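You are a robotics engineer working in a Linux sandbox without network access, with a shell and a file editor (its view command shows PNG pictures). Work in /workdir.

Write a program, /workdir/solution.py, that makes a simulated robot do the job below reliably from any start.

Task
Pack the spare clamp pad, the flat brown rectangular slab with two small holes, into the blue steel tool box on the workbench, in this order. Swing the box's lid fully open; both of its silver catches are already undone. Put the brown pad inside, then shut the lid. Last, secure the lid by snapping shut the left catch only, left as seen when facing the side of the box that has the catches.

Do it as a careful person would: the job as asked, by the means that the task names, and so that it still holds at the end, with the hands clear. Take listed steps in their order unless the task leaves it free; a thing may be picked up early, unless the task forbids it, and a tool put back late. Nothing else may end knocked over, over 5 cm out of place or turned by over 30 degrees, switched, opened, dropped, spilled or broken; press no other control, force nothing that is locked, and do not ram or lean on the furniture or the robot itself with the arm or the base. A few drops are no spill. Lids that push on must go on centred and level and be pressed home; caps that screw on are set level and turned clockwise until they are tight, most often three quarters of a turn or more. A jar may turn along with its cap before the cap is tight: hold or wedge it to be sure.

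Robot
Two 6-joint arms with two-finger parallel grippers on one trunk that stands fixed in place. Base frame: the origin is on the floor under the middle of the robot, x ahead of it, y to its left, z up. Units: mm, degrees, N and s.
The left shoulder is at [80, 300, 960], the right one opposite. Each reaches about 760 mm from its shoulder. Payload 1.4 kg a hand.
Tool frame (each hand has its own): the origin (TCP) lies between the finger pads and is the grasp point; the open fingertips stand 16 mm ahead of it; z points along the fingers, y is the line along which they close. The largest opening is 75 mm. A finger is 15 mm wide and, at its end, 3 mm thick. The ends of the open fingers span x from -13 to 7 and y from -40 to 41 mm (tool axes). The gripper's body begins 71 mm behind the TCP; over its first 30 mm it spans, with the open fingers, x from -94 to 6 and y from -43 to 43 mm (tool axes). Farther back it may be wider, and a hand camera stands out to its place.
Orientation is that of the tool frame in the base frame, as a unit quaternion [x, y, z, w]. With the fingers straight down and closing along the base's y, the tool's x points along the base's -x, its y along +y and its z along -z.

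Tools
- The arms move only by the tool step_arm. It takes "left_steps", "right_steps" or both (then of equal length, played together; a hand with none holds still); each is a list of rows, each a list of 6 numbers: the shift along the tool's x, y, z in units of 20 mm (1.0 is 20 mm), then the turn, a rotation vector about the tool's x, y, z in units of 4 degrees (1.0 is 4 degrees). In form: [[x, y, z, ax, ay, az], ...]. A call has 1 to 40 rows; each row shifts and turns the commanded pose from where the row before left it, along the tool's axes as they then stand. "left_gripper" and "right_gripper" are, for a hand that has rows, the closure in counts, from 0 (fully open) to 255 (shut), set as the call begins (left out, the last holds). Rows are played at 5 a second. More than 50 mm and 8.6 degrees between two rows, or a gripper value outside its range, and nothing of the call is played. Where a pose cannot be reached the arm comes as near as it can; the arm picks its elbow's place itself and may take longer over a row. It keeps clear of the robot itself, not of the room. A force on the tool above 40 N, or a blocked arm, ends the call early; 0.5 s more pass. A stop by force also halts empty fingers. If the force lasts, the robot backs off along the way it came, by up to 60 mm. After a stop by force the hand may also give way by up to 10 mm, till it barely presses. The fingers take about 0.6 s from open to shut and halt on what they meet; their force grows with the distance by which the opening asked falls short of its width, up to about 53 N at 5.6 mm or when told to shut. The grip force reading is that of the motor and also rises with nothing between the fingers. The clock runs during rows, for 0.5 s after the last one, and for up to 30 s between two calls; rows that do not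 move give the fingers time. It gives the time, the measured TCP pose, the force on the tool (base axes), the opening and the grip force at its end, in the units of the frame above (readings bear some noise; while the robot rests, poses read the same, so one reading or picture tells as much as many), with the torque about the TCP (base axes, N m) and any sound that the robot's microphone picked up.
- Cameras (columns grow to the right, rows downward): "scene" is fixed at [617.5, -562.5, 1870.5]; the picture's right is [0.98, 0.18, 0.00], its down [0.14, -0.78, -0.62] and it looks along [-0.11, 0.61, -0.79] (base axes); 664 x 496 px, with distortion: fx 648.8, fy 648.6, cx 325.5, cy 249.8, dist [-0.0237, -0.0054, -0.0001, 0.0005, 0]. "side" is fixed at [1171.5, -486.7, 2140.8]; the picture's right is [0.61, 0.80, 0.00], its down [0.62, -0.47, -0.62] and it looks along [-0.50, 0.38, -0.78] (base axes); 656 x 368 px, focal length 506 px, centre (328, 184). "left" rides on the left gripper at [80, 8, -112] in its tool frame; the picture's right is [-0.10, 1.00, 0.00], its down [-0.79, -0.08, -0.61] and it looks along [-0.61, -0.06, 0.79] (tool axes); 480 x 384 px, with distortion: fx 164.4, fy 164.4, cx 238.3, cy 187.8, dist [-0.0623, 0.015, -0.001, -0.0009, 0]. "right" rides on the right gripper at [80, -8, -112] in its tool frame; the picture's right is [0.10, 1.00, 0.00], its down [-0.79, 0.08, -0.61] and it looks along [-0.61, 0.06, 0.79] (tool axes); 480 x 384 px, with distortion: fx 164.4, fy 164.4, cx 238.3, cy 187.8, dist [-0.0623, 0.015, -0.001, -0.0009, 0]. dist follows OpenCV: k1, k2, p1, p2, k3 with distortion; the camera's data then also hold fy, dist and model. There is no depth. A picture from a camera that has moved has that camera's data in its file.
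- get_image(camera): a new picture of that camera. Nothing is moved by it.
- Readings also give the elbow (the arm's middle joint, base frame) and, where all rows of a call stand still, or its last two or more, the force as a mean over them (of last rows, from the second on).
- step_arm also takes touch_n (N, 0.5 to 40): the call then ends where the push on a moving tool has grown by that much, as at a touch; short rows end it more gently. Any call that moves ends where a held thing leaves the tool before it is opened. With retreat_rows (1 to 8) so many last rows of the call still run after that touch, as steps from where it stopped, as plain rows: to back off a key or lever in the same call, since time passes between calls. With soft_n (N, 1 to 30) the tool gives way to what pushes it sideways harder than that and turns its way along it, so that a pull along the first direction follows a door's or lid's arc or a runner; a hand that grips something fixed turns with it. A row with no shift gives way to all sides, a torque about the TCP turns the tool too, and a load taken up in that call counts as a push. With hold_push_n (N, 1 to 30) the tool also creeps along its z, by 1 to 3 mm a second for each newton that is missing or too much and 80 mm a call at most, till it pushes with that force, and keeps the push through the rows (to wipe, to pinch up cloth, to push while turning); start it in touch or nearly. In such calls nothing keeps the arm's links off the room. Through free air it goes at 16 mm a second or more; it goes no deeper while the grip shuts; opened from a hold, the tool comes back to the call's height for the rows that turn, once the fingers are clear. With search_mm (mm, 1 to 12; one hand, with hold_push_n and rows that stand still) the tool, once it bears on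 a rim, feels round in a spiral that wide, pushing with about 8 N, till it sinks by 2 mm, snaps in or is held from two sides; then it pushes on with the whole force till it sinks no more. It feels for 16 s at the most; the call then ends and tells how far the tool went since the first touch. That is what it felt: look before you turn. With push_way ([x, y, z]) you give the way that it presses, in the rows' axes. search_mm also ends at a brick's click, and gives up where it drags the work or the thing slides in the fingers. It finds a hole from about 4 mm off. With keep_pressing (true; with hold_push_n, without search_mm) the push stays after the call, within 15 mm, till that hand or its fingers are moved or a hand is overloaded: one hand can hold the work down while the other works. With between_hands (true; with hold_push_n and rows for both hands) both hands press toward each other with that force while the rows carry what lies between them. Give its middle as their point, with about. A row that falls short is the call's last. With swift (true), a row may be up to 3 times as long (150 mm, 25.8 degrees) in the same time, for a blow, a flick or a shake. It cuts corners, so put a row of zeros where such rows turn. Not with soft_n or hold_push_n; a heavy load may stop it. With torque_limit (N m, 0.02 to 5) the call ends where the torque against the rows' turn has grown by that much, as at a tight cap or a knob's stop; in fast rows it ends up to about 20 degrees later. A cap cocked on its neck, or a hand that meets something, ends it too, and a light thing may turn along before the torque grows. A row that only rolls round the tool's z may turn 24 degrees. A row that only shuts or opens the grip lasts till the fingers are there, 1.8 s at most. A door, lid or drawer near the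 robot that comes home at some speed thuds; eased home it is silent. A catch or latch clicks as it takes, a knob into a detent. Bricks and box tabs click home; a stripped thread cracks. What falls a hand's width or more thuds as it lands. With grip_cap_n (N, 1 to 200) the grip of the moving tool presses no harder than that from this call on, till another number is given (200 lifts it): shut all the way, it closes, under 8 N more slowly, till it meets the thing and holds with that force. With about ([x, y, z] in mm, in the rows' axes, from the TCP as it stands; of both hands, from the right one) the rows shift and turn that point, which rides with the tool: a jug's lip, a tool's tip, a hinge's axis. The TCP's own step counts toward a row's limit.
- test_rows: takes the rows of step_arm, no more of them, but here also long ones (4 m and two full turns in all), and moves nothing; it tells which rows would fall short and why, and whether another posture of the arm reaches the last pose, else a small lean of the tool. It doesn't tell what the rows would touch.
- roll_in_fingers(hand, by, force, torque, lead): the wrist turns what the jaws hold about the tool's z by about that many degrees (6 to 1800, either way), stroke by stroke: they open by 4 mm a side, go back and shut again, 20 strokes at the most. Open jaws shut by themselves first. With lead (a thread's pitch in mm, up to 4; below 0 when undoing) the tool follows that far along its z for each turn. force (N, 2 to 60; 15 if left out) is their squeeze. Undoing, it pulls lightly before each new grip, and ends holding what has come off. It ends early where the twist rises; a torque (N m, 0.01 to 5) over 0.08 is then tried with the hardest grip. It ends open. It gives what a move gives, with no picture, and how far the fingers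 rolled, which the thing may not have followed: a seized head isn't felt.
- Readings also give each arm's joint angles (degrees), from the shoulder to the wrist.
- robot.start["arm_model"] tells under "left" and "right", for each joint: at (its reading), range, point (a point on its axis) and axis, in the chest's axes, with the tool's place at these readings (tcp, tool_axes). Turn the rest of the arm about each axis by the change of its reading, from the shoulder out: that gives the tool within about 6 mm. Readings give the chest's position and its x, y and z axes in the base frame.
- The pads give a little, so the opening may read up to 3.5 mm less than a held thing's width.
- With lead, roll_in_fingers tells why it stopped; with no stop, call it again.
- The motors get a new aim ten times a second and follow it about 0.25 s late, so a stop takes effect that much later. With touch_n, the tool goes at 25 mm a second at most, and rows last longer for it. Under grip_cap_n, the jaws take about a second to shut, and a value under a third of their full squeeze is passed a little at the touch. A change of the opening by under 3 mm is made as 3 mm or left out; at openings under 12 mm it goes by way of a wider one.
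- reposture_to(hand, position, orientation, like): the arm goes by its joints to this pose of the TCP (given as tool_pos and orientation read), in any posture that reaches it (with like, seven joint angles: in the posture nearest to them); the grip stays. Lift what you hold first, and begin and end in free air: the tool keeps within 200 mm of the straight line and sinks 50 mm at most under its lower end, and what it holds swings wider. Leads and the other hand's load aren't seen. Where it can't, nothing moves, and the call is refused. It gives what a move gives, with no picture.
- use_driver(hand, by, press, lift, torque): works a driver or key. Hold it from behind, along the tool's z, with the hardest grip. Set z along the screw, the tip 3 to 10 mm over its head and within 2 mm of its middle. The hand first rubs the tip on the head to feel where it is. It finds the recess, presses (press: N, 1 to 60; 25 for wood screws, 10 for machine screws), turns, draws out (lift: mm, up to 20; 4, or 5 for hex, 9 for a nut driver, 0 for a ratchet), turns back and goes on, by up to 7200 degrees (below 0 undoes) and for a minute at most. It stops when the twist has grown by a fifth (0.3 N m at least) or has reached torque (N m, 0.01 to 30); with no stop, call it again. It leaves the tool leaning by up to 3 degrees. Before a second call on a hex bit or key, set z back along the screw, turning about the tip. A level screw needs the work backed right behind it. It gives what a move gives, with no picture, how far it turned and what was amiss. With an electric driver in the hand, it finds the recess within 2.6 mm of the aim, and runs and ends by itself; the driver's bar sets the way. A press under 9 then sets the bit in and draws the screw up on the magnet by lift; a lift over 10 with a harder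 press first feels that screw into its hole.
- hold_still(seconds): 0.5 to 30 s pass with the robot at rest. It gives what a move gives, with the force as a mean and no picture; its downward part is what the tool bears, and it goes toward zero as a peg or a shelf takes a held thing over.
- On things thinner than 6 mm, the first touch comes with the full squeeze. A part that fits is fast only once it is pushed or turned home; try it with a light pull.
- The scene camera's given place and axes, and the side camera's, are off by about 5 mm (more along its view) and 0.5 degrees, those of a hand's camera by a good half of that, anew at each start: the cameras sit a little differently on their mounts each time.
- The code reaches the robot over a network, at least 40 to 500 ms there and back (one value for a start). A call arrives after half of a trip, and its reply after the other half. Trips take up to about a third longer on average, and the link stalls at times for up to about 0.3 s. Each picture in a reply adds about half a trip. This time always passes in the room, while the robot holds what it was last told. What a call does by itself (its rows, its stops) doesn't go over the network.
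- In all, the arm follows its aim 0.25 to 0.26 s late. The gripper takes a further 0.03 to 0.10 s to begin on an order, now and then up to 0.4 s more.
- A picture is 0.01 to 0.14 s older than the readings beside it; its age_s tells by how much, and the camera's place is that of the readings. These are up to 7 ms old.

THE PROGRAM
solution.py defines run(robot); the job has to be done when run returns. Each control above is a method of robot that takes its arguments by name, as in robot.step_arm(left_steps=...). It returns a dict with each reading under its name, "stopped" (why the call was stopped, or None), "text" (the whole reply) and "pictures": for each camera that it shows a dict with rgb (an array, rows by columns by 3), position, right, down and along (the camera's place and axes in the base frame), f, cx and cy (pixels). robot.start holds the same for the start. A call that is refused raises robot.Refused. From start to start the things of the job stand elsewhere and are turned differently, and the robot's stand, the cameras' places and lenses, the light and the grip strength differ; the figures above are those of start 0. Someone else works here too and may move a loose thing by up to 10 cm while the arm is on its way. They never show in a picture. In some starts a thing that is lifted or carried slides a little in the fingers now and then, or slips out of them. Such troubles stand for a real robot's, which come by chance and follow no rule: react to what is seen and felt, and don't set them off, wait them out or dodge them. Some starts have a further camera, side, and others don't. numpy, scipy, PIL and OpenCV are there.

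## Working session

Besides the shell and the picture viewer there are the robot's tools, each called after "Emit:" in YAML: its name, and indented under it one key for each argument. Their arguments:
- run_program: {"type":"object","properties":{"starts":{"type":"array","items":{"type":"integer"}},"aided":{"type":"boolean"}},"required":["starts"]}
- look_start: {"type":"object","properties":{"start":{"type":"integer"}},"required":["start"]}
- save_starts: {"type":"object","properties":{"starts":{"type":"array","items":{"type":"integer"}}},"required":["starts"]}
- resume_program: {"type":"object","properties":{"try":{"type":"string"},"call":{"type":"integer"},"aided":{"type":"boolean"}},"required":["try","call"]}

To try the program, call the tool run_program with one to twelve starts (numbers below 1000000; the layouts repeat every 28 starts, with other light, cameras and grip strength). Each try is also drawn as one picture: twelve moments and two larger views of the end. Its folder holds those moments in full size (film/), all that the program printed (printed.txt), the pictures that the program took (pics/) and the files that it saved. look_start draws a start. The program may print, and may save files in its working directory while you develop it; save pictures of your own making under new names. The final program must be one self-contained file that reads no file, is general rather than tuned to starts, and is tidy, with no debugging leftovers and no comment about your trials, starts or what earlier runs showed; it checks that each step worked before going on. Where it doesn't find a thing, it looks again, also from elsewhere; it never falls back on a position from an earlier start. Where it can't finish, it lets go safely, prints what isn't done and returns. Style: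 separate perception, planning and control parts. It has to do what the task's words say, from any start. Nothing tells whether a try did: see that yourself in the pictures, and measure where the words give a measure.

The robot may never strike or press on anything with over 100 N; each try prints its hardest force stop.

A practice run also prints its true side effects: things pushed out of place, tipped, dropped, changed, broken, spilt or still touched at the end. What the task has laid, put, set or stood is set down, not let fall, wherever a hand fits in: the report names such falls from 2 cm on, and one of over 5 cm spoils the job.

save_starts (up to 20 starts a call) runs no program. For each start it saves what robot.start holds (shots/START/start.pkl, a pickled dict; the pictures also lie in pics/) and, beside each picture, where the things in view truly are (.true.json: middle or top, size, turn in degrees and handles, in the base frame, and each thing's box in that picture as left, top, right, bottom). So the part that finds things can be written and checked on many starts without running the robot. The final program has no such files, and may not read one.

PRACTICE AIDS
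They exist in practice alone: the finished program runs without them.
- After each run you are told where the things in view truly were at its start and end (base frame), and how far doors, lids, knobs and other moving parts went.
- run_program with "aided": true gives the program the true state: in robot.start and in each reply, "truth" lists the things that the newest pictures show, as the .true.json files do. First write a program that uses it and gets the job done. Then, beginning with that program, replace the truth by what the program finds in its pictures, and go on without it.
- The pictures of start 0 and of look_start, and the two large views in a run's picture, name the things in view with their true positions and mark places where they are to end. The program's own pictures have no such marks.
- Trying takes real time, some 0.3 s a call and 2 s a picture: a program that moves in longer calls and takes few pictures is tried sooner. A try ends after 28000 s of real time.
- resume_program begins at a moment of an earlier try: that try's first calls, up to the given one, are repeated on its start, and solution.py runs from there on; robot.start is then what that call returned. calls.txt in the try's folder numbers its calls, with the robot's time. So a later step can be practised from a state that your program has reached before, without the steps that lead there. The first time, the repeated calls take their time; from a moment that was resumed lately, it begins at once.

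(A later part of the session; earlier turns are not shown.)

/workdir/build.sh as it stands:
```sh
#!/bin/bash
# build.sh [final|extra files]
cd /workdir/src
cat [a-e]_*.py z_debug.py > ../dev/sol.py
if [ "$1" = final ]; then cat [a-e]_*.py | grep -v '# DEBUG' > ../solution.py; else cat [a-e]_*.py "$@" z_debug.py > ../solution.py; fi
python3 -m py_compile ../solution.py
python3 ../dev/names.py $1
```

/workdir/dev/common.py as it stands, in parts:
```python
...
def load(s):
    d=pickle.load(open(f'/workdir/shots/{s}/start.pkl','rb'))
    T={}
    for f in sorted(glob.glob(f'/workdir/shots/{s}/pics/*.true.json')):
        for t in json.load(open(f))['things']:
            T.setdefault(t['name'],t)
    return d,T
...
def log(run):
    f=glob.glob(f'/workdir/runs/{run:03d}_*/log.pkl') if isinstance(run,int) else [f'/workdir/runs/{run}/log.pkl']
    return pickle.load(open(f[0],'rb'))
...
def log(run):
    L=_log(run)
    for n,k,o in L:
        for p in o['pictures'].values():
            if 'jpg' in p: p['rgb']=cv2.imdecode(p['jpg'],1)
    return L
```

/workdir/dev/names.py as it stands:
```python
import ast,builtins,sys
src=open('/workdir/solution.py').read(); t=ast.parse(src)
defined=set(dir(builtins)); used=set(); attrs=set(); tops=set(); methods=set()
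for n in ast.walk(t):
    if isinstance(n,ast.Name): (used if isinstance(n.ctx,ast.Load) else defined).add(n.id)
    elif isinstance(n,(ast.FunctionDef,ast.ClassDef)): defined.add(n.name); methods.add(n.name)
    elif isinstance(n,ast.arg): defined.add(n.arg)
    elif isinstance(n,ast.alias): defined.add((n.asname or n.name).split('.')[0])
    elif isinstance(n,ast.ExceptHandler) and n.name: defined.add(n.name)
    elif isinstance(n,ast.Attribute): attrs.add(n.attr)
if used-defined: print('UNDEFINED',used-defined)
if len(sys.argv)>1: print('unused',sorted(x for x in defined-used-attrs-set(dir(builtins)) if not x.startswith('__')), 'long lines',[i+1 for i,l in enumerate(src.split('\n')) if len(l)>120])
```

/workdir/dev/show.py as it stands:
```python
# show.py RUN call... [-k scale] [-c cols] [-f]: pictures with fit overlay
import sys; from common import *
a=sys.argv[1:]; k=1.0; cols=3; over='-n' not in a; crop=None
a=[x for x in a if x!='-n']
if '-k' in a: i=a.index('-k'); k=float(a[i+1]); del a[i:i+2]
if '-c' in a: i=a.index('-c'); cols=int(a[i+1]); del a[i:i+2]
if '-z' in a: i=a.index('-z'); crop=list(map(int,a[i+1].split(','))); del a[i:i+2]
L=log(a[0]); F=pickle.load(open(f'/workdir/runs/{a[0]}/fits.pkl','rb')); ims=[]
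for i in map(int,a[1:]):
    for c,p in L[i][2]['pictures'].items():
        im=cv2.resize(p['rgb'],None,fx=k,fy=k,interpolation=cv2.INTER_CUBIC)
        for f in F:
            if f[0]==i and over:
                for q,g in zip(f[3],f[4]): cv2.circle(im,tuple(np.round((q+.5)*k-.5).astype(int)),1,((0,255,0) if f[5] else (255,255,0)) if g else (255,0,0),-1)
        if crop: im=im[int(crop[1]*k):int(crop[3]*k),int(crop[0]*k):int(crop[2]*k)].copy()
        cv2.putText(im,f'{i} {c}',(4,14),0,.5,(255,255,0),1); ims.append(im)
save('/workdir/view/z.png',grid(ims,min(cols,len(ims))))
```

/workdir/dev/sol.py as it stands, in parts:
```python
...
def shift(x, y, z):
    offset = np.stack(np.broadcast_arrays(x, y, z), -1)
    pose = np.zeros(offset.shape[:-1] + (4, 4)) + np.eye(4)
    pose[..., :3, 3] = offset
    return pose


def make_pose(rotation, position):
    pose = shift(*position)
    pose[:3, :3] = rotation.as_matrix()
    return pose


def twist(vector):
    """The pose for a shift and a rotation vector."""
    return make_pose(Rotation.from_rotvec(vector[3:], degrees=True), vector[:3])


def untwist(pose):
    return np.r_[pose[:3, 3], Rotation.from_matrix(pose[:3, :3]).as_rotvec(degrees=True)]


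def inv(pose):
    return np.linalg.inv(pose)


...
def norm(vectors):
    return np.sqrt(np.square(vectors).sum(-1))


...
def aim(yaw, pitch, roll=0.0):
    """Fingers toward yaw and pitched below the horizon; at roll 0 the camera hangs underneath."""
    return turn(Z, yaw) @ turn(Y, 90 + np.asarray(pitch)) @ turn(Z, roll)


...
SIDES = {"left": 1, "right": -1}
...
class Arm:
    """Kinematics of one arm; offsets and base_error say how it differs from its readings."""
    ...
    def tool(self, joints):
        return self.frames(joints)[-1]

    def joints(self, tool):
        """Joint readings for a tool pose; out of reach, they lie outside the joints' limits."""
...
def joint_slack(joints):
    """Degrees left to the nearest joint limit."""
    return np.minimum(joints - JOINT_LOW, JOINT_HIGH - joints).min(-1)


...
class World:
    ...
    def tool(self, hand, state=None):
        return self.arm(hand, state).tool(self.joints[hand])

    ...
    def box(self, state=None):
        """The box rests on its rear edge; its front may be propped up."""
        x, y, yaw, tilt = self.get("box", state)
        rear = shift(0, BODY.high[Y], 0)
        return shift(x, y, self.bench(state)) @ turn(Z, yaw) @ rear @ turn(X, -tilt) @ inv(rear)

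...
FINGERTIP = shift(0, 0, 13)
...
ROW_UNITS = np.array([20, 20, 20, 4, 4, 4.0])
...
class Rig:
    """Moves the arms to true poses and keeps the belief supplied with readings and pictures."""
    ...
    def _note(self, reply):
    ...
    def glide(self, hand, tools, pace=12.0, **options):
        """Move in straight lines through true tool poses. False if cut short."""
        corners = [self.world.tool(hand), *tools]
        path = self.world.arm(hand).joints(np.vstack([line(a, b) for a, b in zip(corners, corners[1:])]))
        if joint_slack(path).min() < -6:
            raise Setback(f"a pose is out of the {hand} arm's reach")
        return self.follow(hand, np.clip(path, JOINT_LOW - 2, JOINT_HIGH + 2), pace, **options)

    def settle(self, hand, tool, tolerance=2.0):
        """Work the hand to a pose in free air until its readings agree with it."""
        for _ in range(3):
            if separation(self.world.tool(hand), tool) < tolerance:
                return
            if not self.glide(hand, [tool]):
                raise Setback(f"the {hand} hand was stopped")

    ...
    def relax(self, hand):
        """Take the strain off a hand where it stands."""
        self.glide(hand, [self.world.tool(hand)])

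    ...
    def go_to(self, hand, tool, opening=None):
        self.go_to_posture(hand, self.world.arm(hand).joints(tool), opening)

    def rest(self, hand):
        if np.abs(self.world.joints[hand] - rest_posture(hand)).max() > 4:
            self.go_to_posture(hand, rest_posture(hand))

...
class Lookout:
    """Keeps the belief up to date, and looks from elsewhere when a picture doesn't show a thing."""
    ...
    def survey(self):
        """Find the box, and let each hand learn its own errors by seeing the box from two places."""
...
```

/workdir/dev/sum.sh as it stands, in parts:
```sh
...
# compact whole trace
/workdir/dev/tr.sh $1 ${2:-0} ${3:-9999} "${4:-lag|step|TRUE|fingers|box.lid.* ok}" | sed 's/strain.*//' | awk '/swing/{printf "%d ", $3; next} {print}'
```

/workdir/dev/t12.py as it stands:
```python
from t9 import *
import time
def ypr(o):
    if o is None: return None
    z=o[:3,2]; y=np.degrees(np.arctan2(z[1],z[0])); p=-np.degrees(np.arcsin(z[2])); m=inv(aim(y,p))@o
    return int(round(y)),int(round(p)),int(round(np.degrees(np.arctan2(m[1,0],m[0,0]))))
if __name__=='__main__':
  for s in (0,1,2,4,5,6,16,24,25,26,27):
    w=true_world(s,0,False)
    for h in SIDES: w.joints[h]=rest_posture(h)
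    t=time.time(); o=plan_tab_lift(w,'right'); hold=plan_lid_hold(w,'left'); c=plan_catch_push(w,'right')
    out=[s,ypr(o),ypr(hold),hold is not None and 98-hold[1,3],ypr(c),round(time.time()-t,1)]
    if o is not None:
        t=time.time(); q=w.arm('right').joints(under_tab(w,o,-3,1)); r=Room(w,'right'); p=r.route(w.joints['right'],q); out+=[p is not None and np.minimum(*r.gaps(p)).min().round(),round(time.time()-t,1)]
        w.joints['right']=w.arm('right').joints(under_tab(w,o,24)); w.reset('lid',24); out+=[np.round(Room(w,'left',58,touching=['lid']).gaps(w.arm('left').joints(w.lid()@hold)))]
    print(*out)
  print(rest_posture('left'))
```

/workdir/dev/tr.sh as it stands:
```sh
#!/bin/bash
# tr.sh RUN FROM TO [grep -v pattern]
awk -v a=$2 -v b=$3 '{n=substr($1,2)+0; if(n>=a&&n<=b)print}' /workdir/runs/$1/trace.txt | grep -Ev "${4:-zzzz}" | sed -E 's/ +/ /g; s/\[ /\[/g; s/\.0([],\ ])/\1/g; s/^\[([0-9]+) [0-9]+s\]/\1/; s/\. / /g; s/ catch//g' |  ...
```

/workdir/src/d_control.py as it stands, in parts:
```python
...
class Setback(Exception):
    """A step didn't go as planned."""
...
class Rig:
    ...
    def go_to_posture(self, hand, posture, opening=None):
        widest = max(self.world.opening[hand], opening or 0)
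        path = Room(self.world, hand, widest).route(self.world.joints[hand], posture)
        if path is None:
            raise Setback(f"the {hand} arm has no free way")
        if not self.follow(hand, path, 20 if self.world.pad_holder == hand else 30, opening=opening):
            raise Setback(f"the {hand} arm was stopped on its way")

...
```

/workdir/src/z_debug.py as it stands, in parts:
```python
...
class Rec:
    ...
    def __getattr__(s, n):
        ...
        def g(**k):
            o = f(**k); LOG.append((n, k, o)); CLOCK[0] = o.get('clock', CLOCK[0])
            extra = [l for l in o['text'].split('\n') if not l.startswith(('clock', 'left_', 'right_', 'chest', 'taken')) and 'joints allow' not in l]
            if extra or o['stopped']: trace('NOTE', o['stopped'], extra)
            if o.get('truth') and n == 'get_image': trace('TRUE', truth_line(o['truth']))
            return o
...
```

```bash
cd /workdir; dev/tr.sh 011_start4 9 24 'lag|fingers'; echo; dev/tr.sh 011_start1 9 42 'lag|fingers|step' | sed 's/strain.*//'; cd dev; python3 t12.py 2>&1 | cut -c1-70
```

```text
9 TRUE box [604, 297, 971] 0 5 pad [530, 130, 909] -128 0 lid -0 left 80 right 79.9
9 fit right box+lid 54/95 chi 2.71 ok box [602.2 297.3 -0.5 -2.4] lid 0.00 bench 904.31
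10 step right 8 [351.5 158.5 1154.7 -135.1 60.9 179.9] F [-4.5 -9.4 -7.7] open 75.10
11 TRUE box [604, 297, 971] 0 5 pad [530, 130, 909] -128 0 lid -0 left 80 right 79.9
11 fit right box+lid 46/95 chi 1.95 REJECTED box [602 296.7 -0.3 -2.4] lid 0.00 bench 904.15
12 step right 10 [420.1 90.5 1098.8 -110 49.4 -179.9] F [-1.3 0.8 0.6] open 75.10
13 TRUE box [604, 297, 971] 0 5 pad [530, 130, 909] -128 0 lid -0 left 80 right 79.9
13 fit right box+lid 40/111 chi 0.70 REJECTED box [602.1 297.9 -0.4 -2.5] lid 0.00 bench 904.41
13 STEP open the lid
14 step right 20 [554.3 137.9 1014.7 -25.4 6 -88.2] F [-3.4 -3.7 1.2] open 0.00
15 TRUE box [604, 297, 971] 0 5 pad [530, 130, 909] -128 0 lid -0 left 80 right 79.9
15 fit right box+lid 0/90 chi 0.00 REJECTED box [602.2 297.3 -0.5 -2.4] lid 0.00 bench 904.33
16 step right 4 [554.3 138 1015 -25.3 6.1 -88.4] F [-1.8 -2.2 -0.3] open 0.00
17 step right 4 [555 137.4 1016.3 -25.3 6.2 -88.2] F [0 0.6 -2.1] open 0.00
18 step right 4 [554.1 138.4 1018.4 -25.2 6 -87.7] F [2.9 3.1 -1.2] open 0.00
19 step right 8 [583.6 175.6 1032.6 -25 5.7 -86.9] F [-6.1 -5.9 0.4] open 0.00
20 step right 4 [584.5 177.8 1022 -25.6 6.2 -87.8] F [-5.2 -3.9 0.4] open 0.00
21 step right 7 [587 179.5 1031.7 -25.7 6.4 -88.9] F [-0.2 0.2 -2.3] open 0.00
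21 swing -0.25 strain [-0 -1.5 0.5 -0.3 -0.2 0.1]
22 step right 7 [584.5 179.3 1057.1 -25.3 6.2 -87.6] F [1.1 0 -2.6] open 0.00
22 swing 7.00 strain [-0.1 -1.5 0.6 -0.2 -0.2 -0.2]
23 step right 7 [587.1 180.8 1058.3 -26.1 7.3 -90.9] F [-2.5 -4 -4.1] open 0.00
23 swing 7.25 strain [0.2 -1.9 -0.5 -2 -0.3 -0 ]
24 step right 7 [590.4 179.2 1062.5 -27.2 7.6 -91.1] F [-4 -6.6 -5.7] open 0.00
24 swing 8.50 strain [0.6 -2.3 -0.7 -5 -1.5 -0.2]

9 TRUE box [655, 241, 962] 0 0 pad [559, 79, 909] 152 0 lid -0 left 80 right 80.0
9 fit right box+lid 126/133 chi 6.30 ok box [652.4 244.5 -0.1 -0.2] lid -0.00 bench 901.75
9 STEP open the lid
11 TRUE box [655, 241, 962] 0 0 pad [559, 79, 909] 152 0 lid -0 left 80 right 80.0
11 fit right box+lid 79/90 chi 2.72 ok box [652.6 244.3 -0.1 -0.2] lid -0.00 bench 901.44
16 swing -3.75 
17 swing -0.50 
18 swing -0.50 
19 NOTE stopped in row 7 (right hand): the arm was blocked (hand on something outside); the commanded pose is now the measured one ['stops so far: 1',
19 swing -2.00 
20 NOTE None ['stops so far: 1']
20 swing -0.50 
21 NOTE None ['stops so far: 1']
21 swing -0.50 
22 NOTE None ['stops so far: 1']
22 swing 0.50 
23 NOTE None ['stops so far: 1']
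23 swing 3.25 
24 NOTE None ['stops so far: 1']
24 swing 6.50 
25 NOTE None ['stops so far: 1']
26 NOTE None ['stops so far: 1']
27 NOTE None ['stops so far: 1']
27 SETBACK the lid hasn't come up
28 NOTE None ['stops so far: 1']
29 NOTE None ['stops so far: 1']
30 TRUE box [655, 242, 962] 0 0 pad [559, 79, 909] 152 0 lid -0 left 80.0
30 fit scene box+lid 124/124 chi 0.08 ok box [653 244.2 -0.1 -0.1] lid -0.03 bench 901.46
31 NOTE None ['stops so far: 1']
32 TRUE box [655, 242, 962] 0 0 pad [559, 79, 909] 152 0 lid -0 left 80 right 80.0
32 fit right box+lid 83/90 chi 0.93 ok box [652.9 243.7 -0 0.1] lid -0.19 bench 901.32
33 NOTE None ['stops so far: 1']
34 NOTE None ['stops so far: 1']
35 NOTE None ['stops so far: 1']
36 NOTE None ['stops so far: 1']
36 swing -1.75 
37 NOTE None ['stops so far: 1']
37 swing -0.75 
38 NOTE None ['stops so far: 1']
38 swing -0.50 
39 NOTE None ['stops so far: 1']
39 swing 4.75 
40 NOTE None ['stops so far: 1']
40 swing 13.50 
41 NOTE None ['stops so far: 1']
41 swing 19.50 
42 NOTE None ['stops so far: 1']
42 swing 25.00 
0 (65, 0, -85) (0, 0, 90) 160.0 (60, 5, -85) 0.2 32.0 0.7 [43. 52.]
1 (65, 0, -85) (0, 0, 90) 160.0 (60, 0, -85) 0.2 32.0 0.6 [43. 52.]
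2 (65, 0, -85) (0, 0, 90) 160.0 (60, 0, 85) 0.2 32.0 0.7 [43. 52.]
4 (70, -5, -95) (0, 0, 90) 160.0 (60, -5, -85) 0.2 35.0 0.7 [43. 52.]
5 (65, 0, 85) (0, 0, 90) 160.0 (65, 5, -85) 0.2 32.0 0.7 [43. 52.]
6 (65, 0, -85) (0, 0, 90) 160.0 (60, 0, -85) 0.1 32.0 0.6 [43. 50.]
16 (65, 0, -85) (-10, 0, 90) 160.0 (65, 5, -85) 0.1 32.0 0.6 [41. 49.]
24 (65, 0, -85) (0, 0, 90) 160.0 (60, -5, 85) 0.2 32.0 0.7 [43. 52.]
25 (65, 0, -85) (0, 0, 90) 160.0 (55, 0, 85) 0.2 32.0 0.6 [43. 52.]
26 (55, 0, 85) (-10, 0, 90) 160.0 (55, 5, -85) 0.1 30.0 0.6 [41. 49.]
27 (65, 0, 85) (0, 0, 90) 160.0 (60, 5, -85) 0.2 32.0 0.6 [43. 52.]
[-25.8 -14.7  95.3  62.4  73.7 -20.4]
```

```bash
cd /workdir; sed -i "s/and 'joints allow' not in l\]/and 'joints allow' not in l and 'stops so far' not in l]/" src/z_debug.py; dev/tr.sh 011_start4 0 9 'lag|fingers|step|TRUE'; echo; dev/tr.sh 011_start1 15 24 'lag|NOTE None'; grep -m1 blocked runs/011_start1/trace.txt; dev/tr.sh 011_start1 35 42 'lag|NOTE None'; cd dev; python3 show.py 011_start4 3 6 9 -k 0.8
```

```text
0 STEP find the tool box
3 fit scene box+lid 104/157 chi 4.90 ok box [600.4 302.6 0 -2.7] lid 0.00 bench 907.82
3 silver 0.44
3 pad candidate scene 530.45 124.74 52.50 0.86
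3 fit scene pad 62/68 chi 0.34 ok pad [530.4 127.5 916.2 52.2 0 -0 ]
4 fit left box+lid 64/103 chi 2.32 ok box [602.8 302.1 -0.4 -2.6] lid 0.00 bench 906.14
6 fit left box+lid 53/79 chi 2.41 ok box [603 298.4 -0.6 -2.3] lid 0.00 bench 905.10
7 fit right box+lid 23/53 chi 1.40 REJECTED box [603.1 297.1 -0.6 -2.3] lid 0.00 bench 905.54
9 fit right box+lid 54/95 chi 2.71 ok box [602.2 297.3 -0.5 -2.4] lid 0.00 bench 904.31

15 step right 4 [636.3 126.5 1021 -25.5 5.6 -90.4] F [-2.4 -2 1.5] open 0.00
16 step right 7 [636.1 130.3 1025.2 -24.9 6.6 -91.7] F [-5.8 -4.1 -3.9] open 0.00
16 swing -3.75 strain [0 -1.2 -0.4 -0.7 0.5 -0.3]
17 step right 6 [637 129.9 1036.5 -25.6 5.8 -90.9] F [-1.4 -2.2 -3.5] open 0.00
17 swing -0.50 strain [-0 -1.9 -0.7 -1 0 -0.3]
18 step right 7 [636.9 130.4 1036.2 -25.6 7.3 -93.1] F [-3.2 -3.3 -5.7] open 0.00
18 swing -0.50 strain [0.1 -2.6 -1.1 -3.7 0.1 -0.4]
19 NOTE stopped in row 7 (right hand): the arm was blocked (hand on something outside); the commanded pose is now the measured one ['stops so far: 1',
19 step right 7 [636.4 129.9 1031 -25.8 8 -93.7] F [-1.1 -0.8 -0.3] open 0.00
19 swing -2.00 strain [-0.2 0.3 0.4 -0.3 -0.2 0.1]
20 step right 6 [635.8 129.5 1036 -25.3 6.4 -91.4] F [-3.9 -2 -2 ] open 0.00
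20 swing -0.50 strain [-0.2 -0.1 -0.5 -1 -0.2 -0.1]
21 step right 6 [636.1 130 1036.5 -25.3 6.8 -92.4] F [-8.8 -5.8 -6.1] open 0.00
21 swing -0.50 strain [-0.1 -0.7 -1.2 -2.7 0 -0.2]
22 step right 6 [636.3 130 1040.1 -25.5 6.3 -91.5] F [-5.7 -4.3 -5.8] open 0.00
22 swing 0.50 strain [-0 -1.3 -2.1 -3.3 -0.1 -0.3]
23 step right 6 [636.6 130.6 1048.7 -25.2 5.8 -90.6] F [-5 -5.5 -7.3] open 0.00
23 swing 3.25 strain [0.1 -1.8 -2.8 -3 0 -0.5]
24 step right 5 [637.4 131.7 1059.9 -25 5 -89.9] F [-6 -6 -6.4] open 0.00
24 swing 6.50 strain [0.2 -2.2 -2.1 -3.3 0.3 -0.4]
[19 40s] NOTE stopped in row 7 (right hand): the arm was blocked (hand on something outside); the commanded pose is now the measured one ['stops so far: 1', 'stopped in row 7 (right hand): the arm was blocked (hand on something outside); the commanded pose is now the measured one']
35 step right 8 [636.2 128.7 1028.2 -25.1 4.8 -89.8] F [-7.2 -5.1 0.6] open 0.00
36 step right 7 [638.6 130.6 1032.7 -25.4 6.3 -92.2] F [0 -0.2 -2.5] open 0.00
36 swing -1.75 strain [0.1 -1.3 0 -1.2 -0.1 -0 ]
37 step right 7 [636.2 130 1036.4 -25.5 6.6 -92.7] F [-1.4 -2 -3.2] open 0.00
37 swing -0.75 strain [0.1 -1.7 -1.1 -2.8 -0.2 -0 ]
38 step right 7 [636.3 130.3 1037.6 -25.3 7.6 -93.6] F [-7.1 -6.3 -8.3] open 0.00
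38 swing -0.50 strain [0.3 -2.1 -1.6 -5.9 0.1 -0.5]
39 step right 7 [637.3 131.9 1055.2 -25.2 5.5 -90.7] F [-3.3 -4.2 -7.2] open 0.00
39 swing 4.75 strain [0.3 -2.5 -1.6 -6.3 0 -0.6]
40 step right 7 [638 137.4 1085.3 -25.1 4.5 -89.4] F [6.7 3.3 -4.8] open 0.00
40 swing 13.50 strain [0.3 -3 -0.2 -6.4 -0.1 -0.5]
41 step right 7 [637.4 144.7 1105.8 -25.8 5.2 -90.7] F [-5 -4.7 -6.5] open 0.00
41 swing 19.50 strain [0.3 -2.7 -0.6 -7 -0.9 -0.5]
42 step right 6 [636.9 151.7 1123.1 -25.3 5 -90.1] F [-14.3 -10.6 -7.6] open 0.00
42 swing 25.00 strain [0.3 -2.5 -0.4 -7.3 -1.1 -0.6]
```

View /workdir/view/z.png

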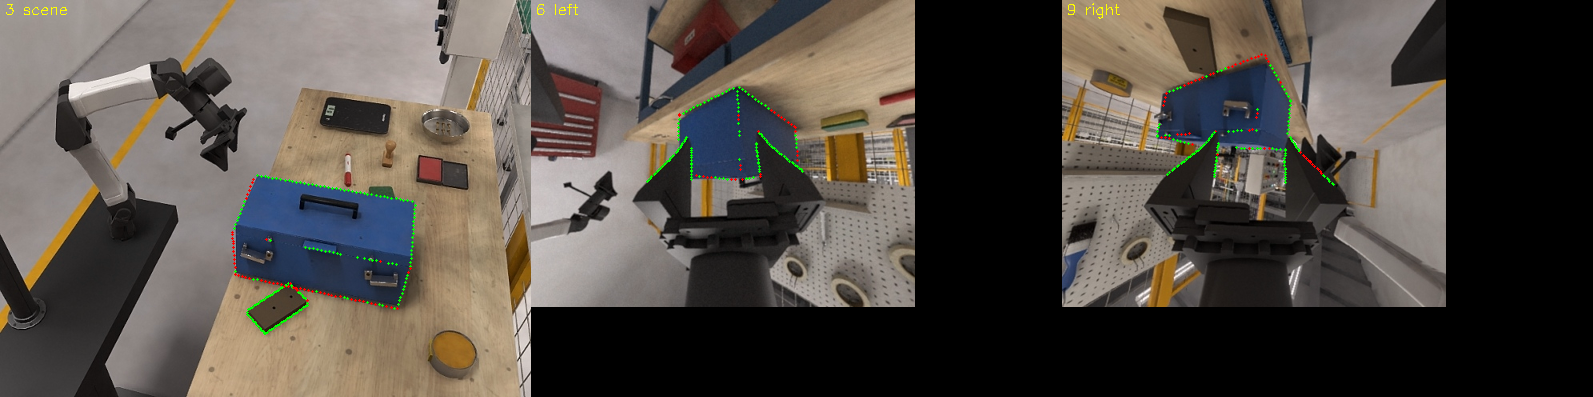

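```bash
cd /workdir; cat > src/p5.py <<'E'

def run(robot):
    rig=Rig(robot); w=rig.world; h='right'; L=Lookout(rig); L.survey(); rig.rest('left')
    for name,T in (('steep',w.box()@shift(-150,-50,157)@aim(30,60)@inv(FINGERTIP)),('flat',w.box()@shift(-100,-80,162)@aim(50,12,-90)@inv(FINGERTIP))):
        rig.go_to(h,shift(0,0,30)@T,0)
        for mm,n,calls in ((3,40,1),(10,12,1),(25,5,1),(3,3,12),(5,5,5)):
            rig.relax(h); rig.settle(h,shift(0,0,15)@T); rig.glide(h,[T]); z0=w.tool(h)[2,3]; tot=0
            d=-w.tool(h)[2,:3]
            for c in range(calls):
                r=robot.step_arm(right_steps=[[*(d*mm/20),0,0,0]]*n); rig._note(r)
                if r['stopped']: break
                tot+=mm*n
            print(name,mm,n,'call',c,'done',tot,(r['stopped'] or '')[:60],'moved',round(z0-w.tool(h)[2,3],1),r['right_wrist_force'])
            if not r['stopped']: rig._note(robot.step_arm(right_steps=[[*(-d*tot/200),0,0,0]]*10))
            rig.strain[h][:]=0
E
./build.sh p5.py >/dev/null
```

```text
(no output)
```

Emit:
run_program:
  starts: [0]
  aided: true

```text
start 0: the program crashed; ended at 27 s after 11 calls; force stops 0; side effects: tool box lid is still touched; picture: runs/012_start0/film.png
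truly, at the start (base frame, mm): tool box lid middle [655.0, 38.0, 1051.0], turned to -0.0 degrees (shut 0.0, open 100.0); spare clamp pad middle [582.0, -142.0, 909.0], turned -1.0 degrees; tool box middle [655.0, 41.0, 962.0], turned 0.0 degrees; tool box left catch middle [514.0, -65.0, 984.0], turned to 80.0 degrees (shut 0.0, open 80.0); washer middle [540.0, -360.0, 901.0], turned -90.0 degrees; washer middle [540.0, -395.0, 901.0], turned -90.0 degrees; washer middle [575.0, -360.0, 901.0], turned -90.0 degrees; washer middle [540.0, -430.0, 901.0], turned -90.0 degrees; washer middle [575.0, -395.0, 901.0], turned -90.0 degrees; right workbench drawer middle [648.0, -249.0, 778.0], slid to 0.0 (shut 0.0, open 415.0); marker pen middle [670.0, 400.0, 909.0], turned -82.0 degrees; left workbench drawer middle [648.0, 409.0, 778.0], slid to 0.0 (shut 0.0, open 415.0); bolt middle [720.0, -360.0, 909.0], turned -98.0 degrees; parts scale tare button middle [574.0, 625.0, 919.0], slid to -0.0 (shut 0.0, open 2.0); sponge middle [780.0, 280.0, 916.0]; measuring jug middle [700.0, -520.0, 972.0], turned 110.0 degrees
truly, at the end (base frame, mm): tool box lid middle [655.0, 38.0, 1051.0], turned to -0.0 degrees (shut 0.0, open 100.0); spare clamp pad middle [582.0, -142.0, 909.0], turned -1.0 degrees; tool box middle [655.0, 41.0, 962.0], turned 0.0 degrees; tool box left catch middle [514.0, -65.0, 984.0], turned to 80.0 degrees (shut 0.0, open 80.0); tool box right catch middle [796.0, -65.0, 984.0], turned to 80.0 degrees (shut 0.0, open 80.0); parts scale tare button middle [574.0, 625.0, 919.0], slid to -0.0 (shut 0.0, open 2.0); marker pen middle [670.0, 400.0, 909.0], turned -82.0 degrees; washer middle [540.0, -360.0, 901.0], turned -90.0 degrees; washer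 middle [575.0, -360.0, 901.0], turned -90.0 degrees; right workbench drawer middle [648.0, -249.0, 778.0], slid to 0.0 (shut 0.0, open 415.0); washer middle [540.0, -395.0, 901.0], turned -90.0 degrees; washer middle [575.0, -395.0, 901.0], turned -90.0 degrees; left workbench drawer middle [648.0, 409.0, 778.0], slid to 0.0 (shut 0.0, open 415.0); washer middle [540.0, -430.0, 901.0], turned -90.0 degrees; bolt middle [720.0, -360.0, 909.0], turned -98.0 degrees
truly, parts that move: tool box lid turns from 0 (shut) to 100 (open) degrees: -0 at the start, -0 to -0 on the way, -0 at the end; tool box left catch turns from 0 (shut) to 80 (open) degrees: 80 at the start, 80 to 80 on the way, 80 at the end; right workbench drawer slides from 0 (shut) to 415 (open) mm: 0 at the start, 0 to 0 on the way, 0 at the end; left workbench drawer slides from 0 (shut) to 415 (open) mm: 0 at the start, 0 to 0 on the way, 0 at the end; parts scale tare button slides from 0 (shut) to 2 (open) mm: -0 at the start, -0 to -0 on the way, -0 at the end; tool box right catch turns from 0 (shut) to 80 (open) degrees: 80 at the start, 80 to 80 on the way, 80 at the end
Traceback (most recent call last):
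  File "solution.py", line 1853, in run
    try: _run(Rec(robot))
         ~~~~^^^^^^^^^^^^
  File "solution.py", line 1803, in run
    rig.relax(h); rig.settle(h,shift(0,0,15)@T); rig.glide(h,[T]); z0=w.tool(h)[2,3]; tot=0
    ~~~~~~~~~^^^
  File "solution.py", line 1325, in relax
    self.glide(hand, [self.world.tool(hand)])
    ~~~~~~~~~~^^^^^^^^^^^^^^^^^^^^^^^^^^^^^^^
  File "solution.py", line 1303, in glide
    raise Setback(f"a pose is out of the {hand} arm's reach")
<run_path>.Setback: a pose is out of the right arm's reach
```

```bash
cd /workdir; python3 - <<'E'
p='/workdir/src/d_control.py'; s=open(p).read()
s=s.replace('''        widest = max(self.world.opening[hand], opening or 0)
''','''        if joint_slack(posture) < -2:
            raise Setback(f"a pose is out of the {hand} arm's reach")
        widest = max(self.world.opening[hand], opening or 0)
''')
open(p,'w').write(s)
E
sed -i 's/aim(30,60)/aim(30,33)/' src/p5.py; ./build.sh p5.py >/dev/null
```

```text
(no output)
```

Emit:
run_program:
  starts: [0]
  aided: true

```text
start 0: the program ran to its end; ended at 195 s after 95 calls; force stops 0; side effects: tool box lid is still touched; picture: runs/013_start0/film.png
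truly, at the start (base frame, mm): tool box lid middle [655.0, 38.0, 1051.0], turned to -0.0 degrees (shut 0.0, open 100.0); spare clamp pad middle [582.0, -142.0, 909.0], turned -1.0 degrees; tool box middle [655.0, 41.0, 962.0], turned 0.0 degrees; tool box left catch middle [514.0, -65.0, 984.0], turned to 80.0 degrees (shut 0.0, open 80.0); washer middle [540.0, -360.0, 901.0], turned -90.0 degrees; washer middle [540.0, -395.0, 901.0], turned -90.0 degrees; washer middle [575.0, -360.0, 901.0], turned -90.0 degrees; washer middle [540.0, -430.0, 901.0], turned -90.0 degrees; washer middle [575.0, -395.0, 901.0], turned -90.0 degrees; right workbench drawer middle [648.0, -249.0, 778.0], slid to 0.0 (shut 0.0, open 415.0); marker pen middle [670.0, 400.0, 909.0], turned -82.0 degrees; left workbench drawer middle [648.0, 409.0, 778.0], slid to 0.0 (shut 0.0, open 415.0); bolt middle [720.0, -360.0, 909.0], turned -98.0 degrees; parts scale tare button middle [574.0, 625.0, 919.0], slid to -0.0 (shut 0.0, open 2.0); sponge middle [780.0, 280.0, 916.0]; measuring jug middle [700.0, -520.0, 972.0], turned 110.0 degrees
truly, at the end (base frame, mm): tool box lid middle [665.0, 45.0, 1051.0], turned to -0.0 degrees (shut 0.0, open 100.0); spare clamp pad middle [582.0, -142.0, 909.0], turned -1.0 degrees; tool box middle [665.0, 48.0, 962.0], turned -1.0 degrees; tool box left catch middle [523.0, -56.0, 984.0], turned to 80.0 degrees (shut 0.0, open 80.0); tool box right catch middle [804.0, -59.0, 984.0], turned to 80.0 degrees (shut 0.0, open 80.0); parts scale tare button middle [574.0, 625.0, 919.0], slid to -0.0 (shut 0.0, open 2.0); washer middle [540.0, -360.0, 901.0], turned -90.0 degrees; washer middle [575.0, -360.0, 901.0], turned -90.0 degrees; marker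 pen middle [670.0, 400.0, 909.0], turned -82.0 degrees; right workbench drawer middle [648.0, -249.0, 778.0], slid to 0.0 (shut 0.0, open 415.0); washer middle [540.0, -395.0, 901.0], turned -90.0 degrees; washer middle [575.0, -395.0, 901.0], turned -90.0 degrees; bolt middle [720.0, -360.0, 909.0], turned -98.0 degrees; washer middle [540.0, -430.0, 901.0], turned -90.0 degrees; sponge middle [780.0, 280.0, 916.0]
truly, parts that move: tool box lid turns from 0 (shut) to 100 (open) degrees: -0 at the start, -0 to -0 on the way, -0 at the end; tool box left catch turns from 0 (shut) to 80 (open) degrees: 80 at the start, 80 to 80 on the way, 80 at the end; right workbench drawer slides from 0 (shut) to 415 (open) mm: 0 at the start, 0 to 0 on the way, 0 at the end; left workbench drawer slides from 0 (shut) to 415 (open) mm: 0 at the start, 0 to 0 on the way, 0 at the end; parts scale tare button slides from 0 (shut) to 2 (open) mm: -0 at the start, -0 to -0 on the way, -0 at the end; tool box right catch turns from 0 (shut) to 80 (open) degrees: 80 at the start, 80 to 80 on the way, 80 at the end
steep 3 40 call 0 done 0 stopped in row 40 (right hand): the arm was blocked (hand on moved -2.0 [-0.2, 0.3, -0.3]
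steep 10 12 call 0 done 0 stopped in row 12 (right hand): the arm was blocked (hand on moved -1.7 [0.0, -1.2, 0.5]
steep 25 5 call 0 done 0 stopped in row 5 (right hand): the arm was blocked (hand on  moved 1.4 [-0.5, -0.9, -0.1]
steep 3 3 call 9 done 81 stopped in row 3 (right hand): the arm was blocked (hand on  moved -1.8 [0.4, 0.1, 0.3]
steep 5 5 call 3 done 75 stopped in row 5 (right hand): the arm was blocked (hand on  moved -3.3 [0.5, -0.9, 0.0]
flat 3 40 call 0 done 0 stopped in row 40 (right hand): the arm was blocked (hand on moved -35.3 [-1.1, -0.9, 0.7]
flat 10 12 call 0 done 0 stopped in row 12 (right hand): the arm was blocked (hand on moved -29.1 [1.7, 0.8, 0.1]
flat 25 5 call 0 done 0 stopped in row 5 (right hand): the arm was blocked (hand on  moved -28.5 [-1.1, -0.7, 0.4]
flat 3 3 call 11 done 108  moved -9.4 [-9.2, -7.9, 15.5]
flat 5 5 call 3 done 75 stopped in row 5 (right hand): the arm was blocked (hand on  moved -28.6 [-0.3, -0.5, 0.6]
```

```bash
cd /workdir/dev; cat > t16.py <<'E'
from common import *; from sol import *
import sys
def P(o,h): return make_pose(Rotation.from_quat(o[h+'_orientation']),o[h+'_tool_pos'])
for run in sys.argv[1:]:
    L=pickle.load(open(f'/workdir/runs/{run}/log.pkl','rb')); C={h:P(L[0][2],h) for h in SIDES}; M=dict(C); rows=[]
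    for i,(n,k,o) in enumerate(L):
        for h in SIDES:
            if h+'_steps' in k:
                for r in k[h+'_steps']: C[h]=C[h]@twist(np.array(r)*ROW_UNITS)
                b=o['stopped'] and 'blocked' in o['stopped']; m=M[h] if b else P(o,h)
                e=untwist(inv(m)@C[h]); rows.append((i,h[0],'BLOCK' if b else '',int(norm(e[:3])),round(norm(e[3:]),1),(Arm(h).joints(C[h])-Arm(h).joints(m)).round(1),int(norm(M[h][:3,3]-m[:3,3])),int(norm(np.array(o[h+'_wrist_force'])))))
                M[h]=P(o,h)
                if o['stopped']: C[h]=M[h]
    print(run)
    top=sorted(rows,key=lambda r:-r[3])[:2]+sorted(rows,key=lambda r:-r[4])[:2]
    for j,r in enumerate(rows):
        if r[2] or (j+1<len(rows) and rows[j+1][2] and r[3]>40) or any(r is t for t in top): print(*r)
E
python3 t16.py 013_start0 011_start1 011_start0 011_start2
```

```text
013_start0
17 r BLOCK 121 0.4 [  0.9   3.5  23.2 -26.4   0.5   0.7] 0 0
21 r BLOCK 116 1.5 [  0.6   3.7  23.2 -28.2   0.6   0.8] 0 1
27 r BLOCK 114 2.7 [  0.7   4.   23.4 -30.    0.4   0.6] 0 1
41 r  76 13.1 [ 0.2  2.5  2.8  7.7 -0.1  0.5] 1 8
42 r BLOCK 84 13.1 [ 0.2  3.1  4.2  5.7 -0.1  0.5] 0 0
50 r  70 12.4 [0.2 2.4 2.4 7.6 0.2 0.3] 6 8
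51 r BLOCK 94 12.4 [0.3 3.9 6.3 2.2 0.3 0.4] 0 1
57 r BLOCK 121 1.2 [  1.1  18.2   9.4 -29.1   1.3   0.9] 0 1
63 r BLOCK 115 1.7 [  0.8  16.8  10.8 -29.5   0.6   0.3] 0 1
69 r BLOCK 121 1.6 [  0.8  18.   10.8 -30.5   0.3   0.5] 0 1
84 r  103 16.5 [ 0.2  4.7  2.9  9.2  0.8 -0.7] 1 16
85 r  113 18.4 [ 0.3  5.1  3.  10.6  1.1 -0.9] 1 19
94 r  86 13.4 [ 0.4  3.8  3.   6.7  0.9 -0.3] 5 14
95 r BLOCK 111 13.4 [ 0.5  8.   4.4  1.2  1.  -0.3] 0 0
011_start1
18 r  57 7.6 [ 0.4 -2.4 -1.6 -3.3  0.1 -0.4] 0 7
19 r BLOCK 81 11.6 [ 0.5 -3.2 -2.1 -6.   0.4 -0.6] 0 1
24 r  65 8.4 [ 0.5 -2.5 -2.6 -3.   0.6 -0.5] 11 10
39 r  62 8.6 [ 0.4 -2.  -2.7 -3.6  0.2 -0.4] 17 8
011_start0
20 r  63 10.5 [ 0.3 -3.1 -2.  -4.2  0.  -1.3] 23 9
21 r  64 10.3 [ 0.3 -2.9 -2.1 -4.6  0.1 -0.8] 24 6
22 r  66 10.2 [ 0.5 -2.7 -2.6 -4.5  0.1 -0.5] 7 7
011_start2
16 r  68 10.4 [ 0.6 -3.  -1.8 -5.1  0.3 -0.8] 18 7
17 r  69 10.1 [ 0.7 -3.1 -1.9 -4.5  0.4 -0.9] 24 6
```

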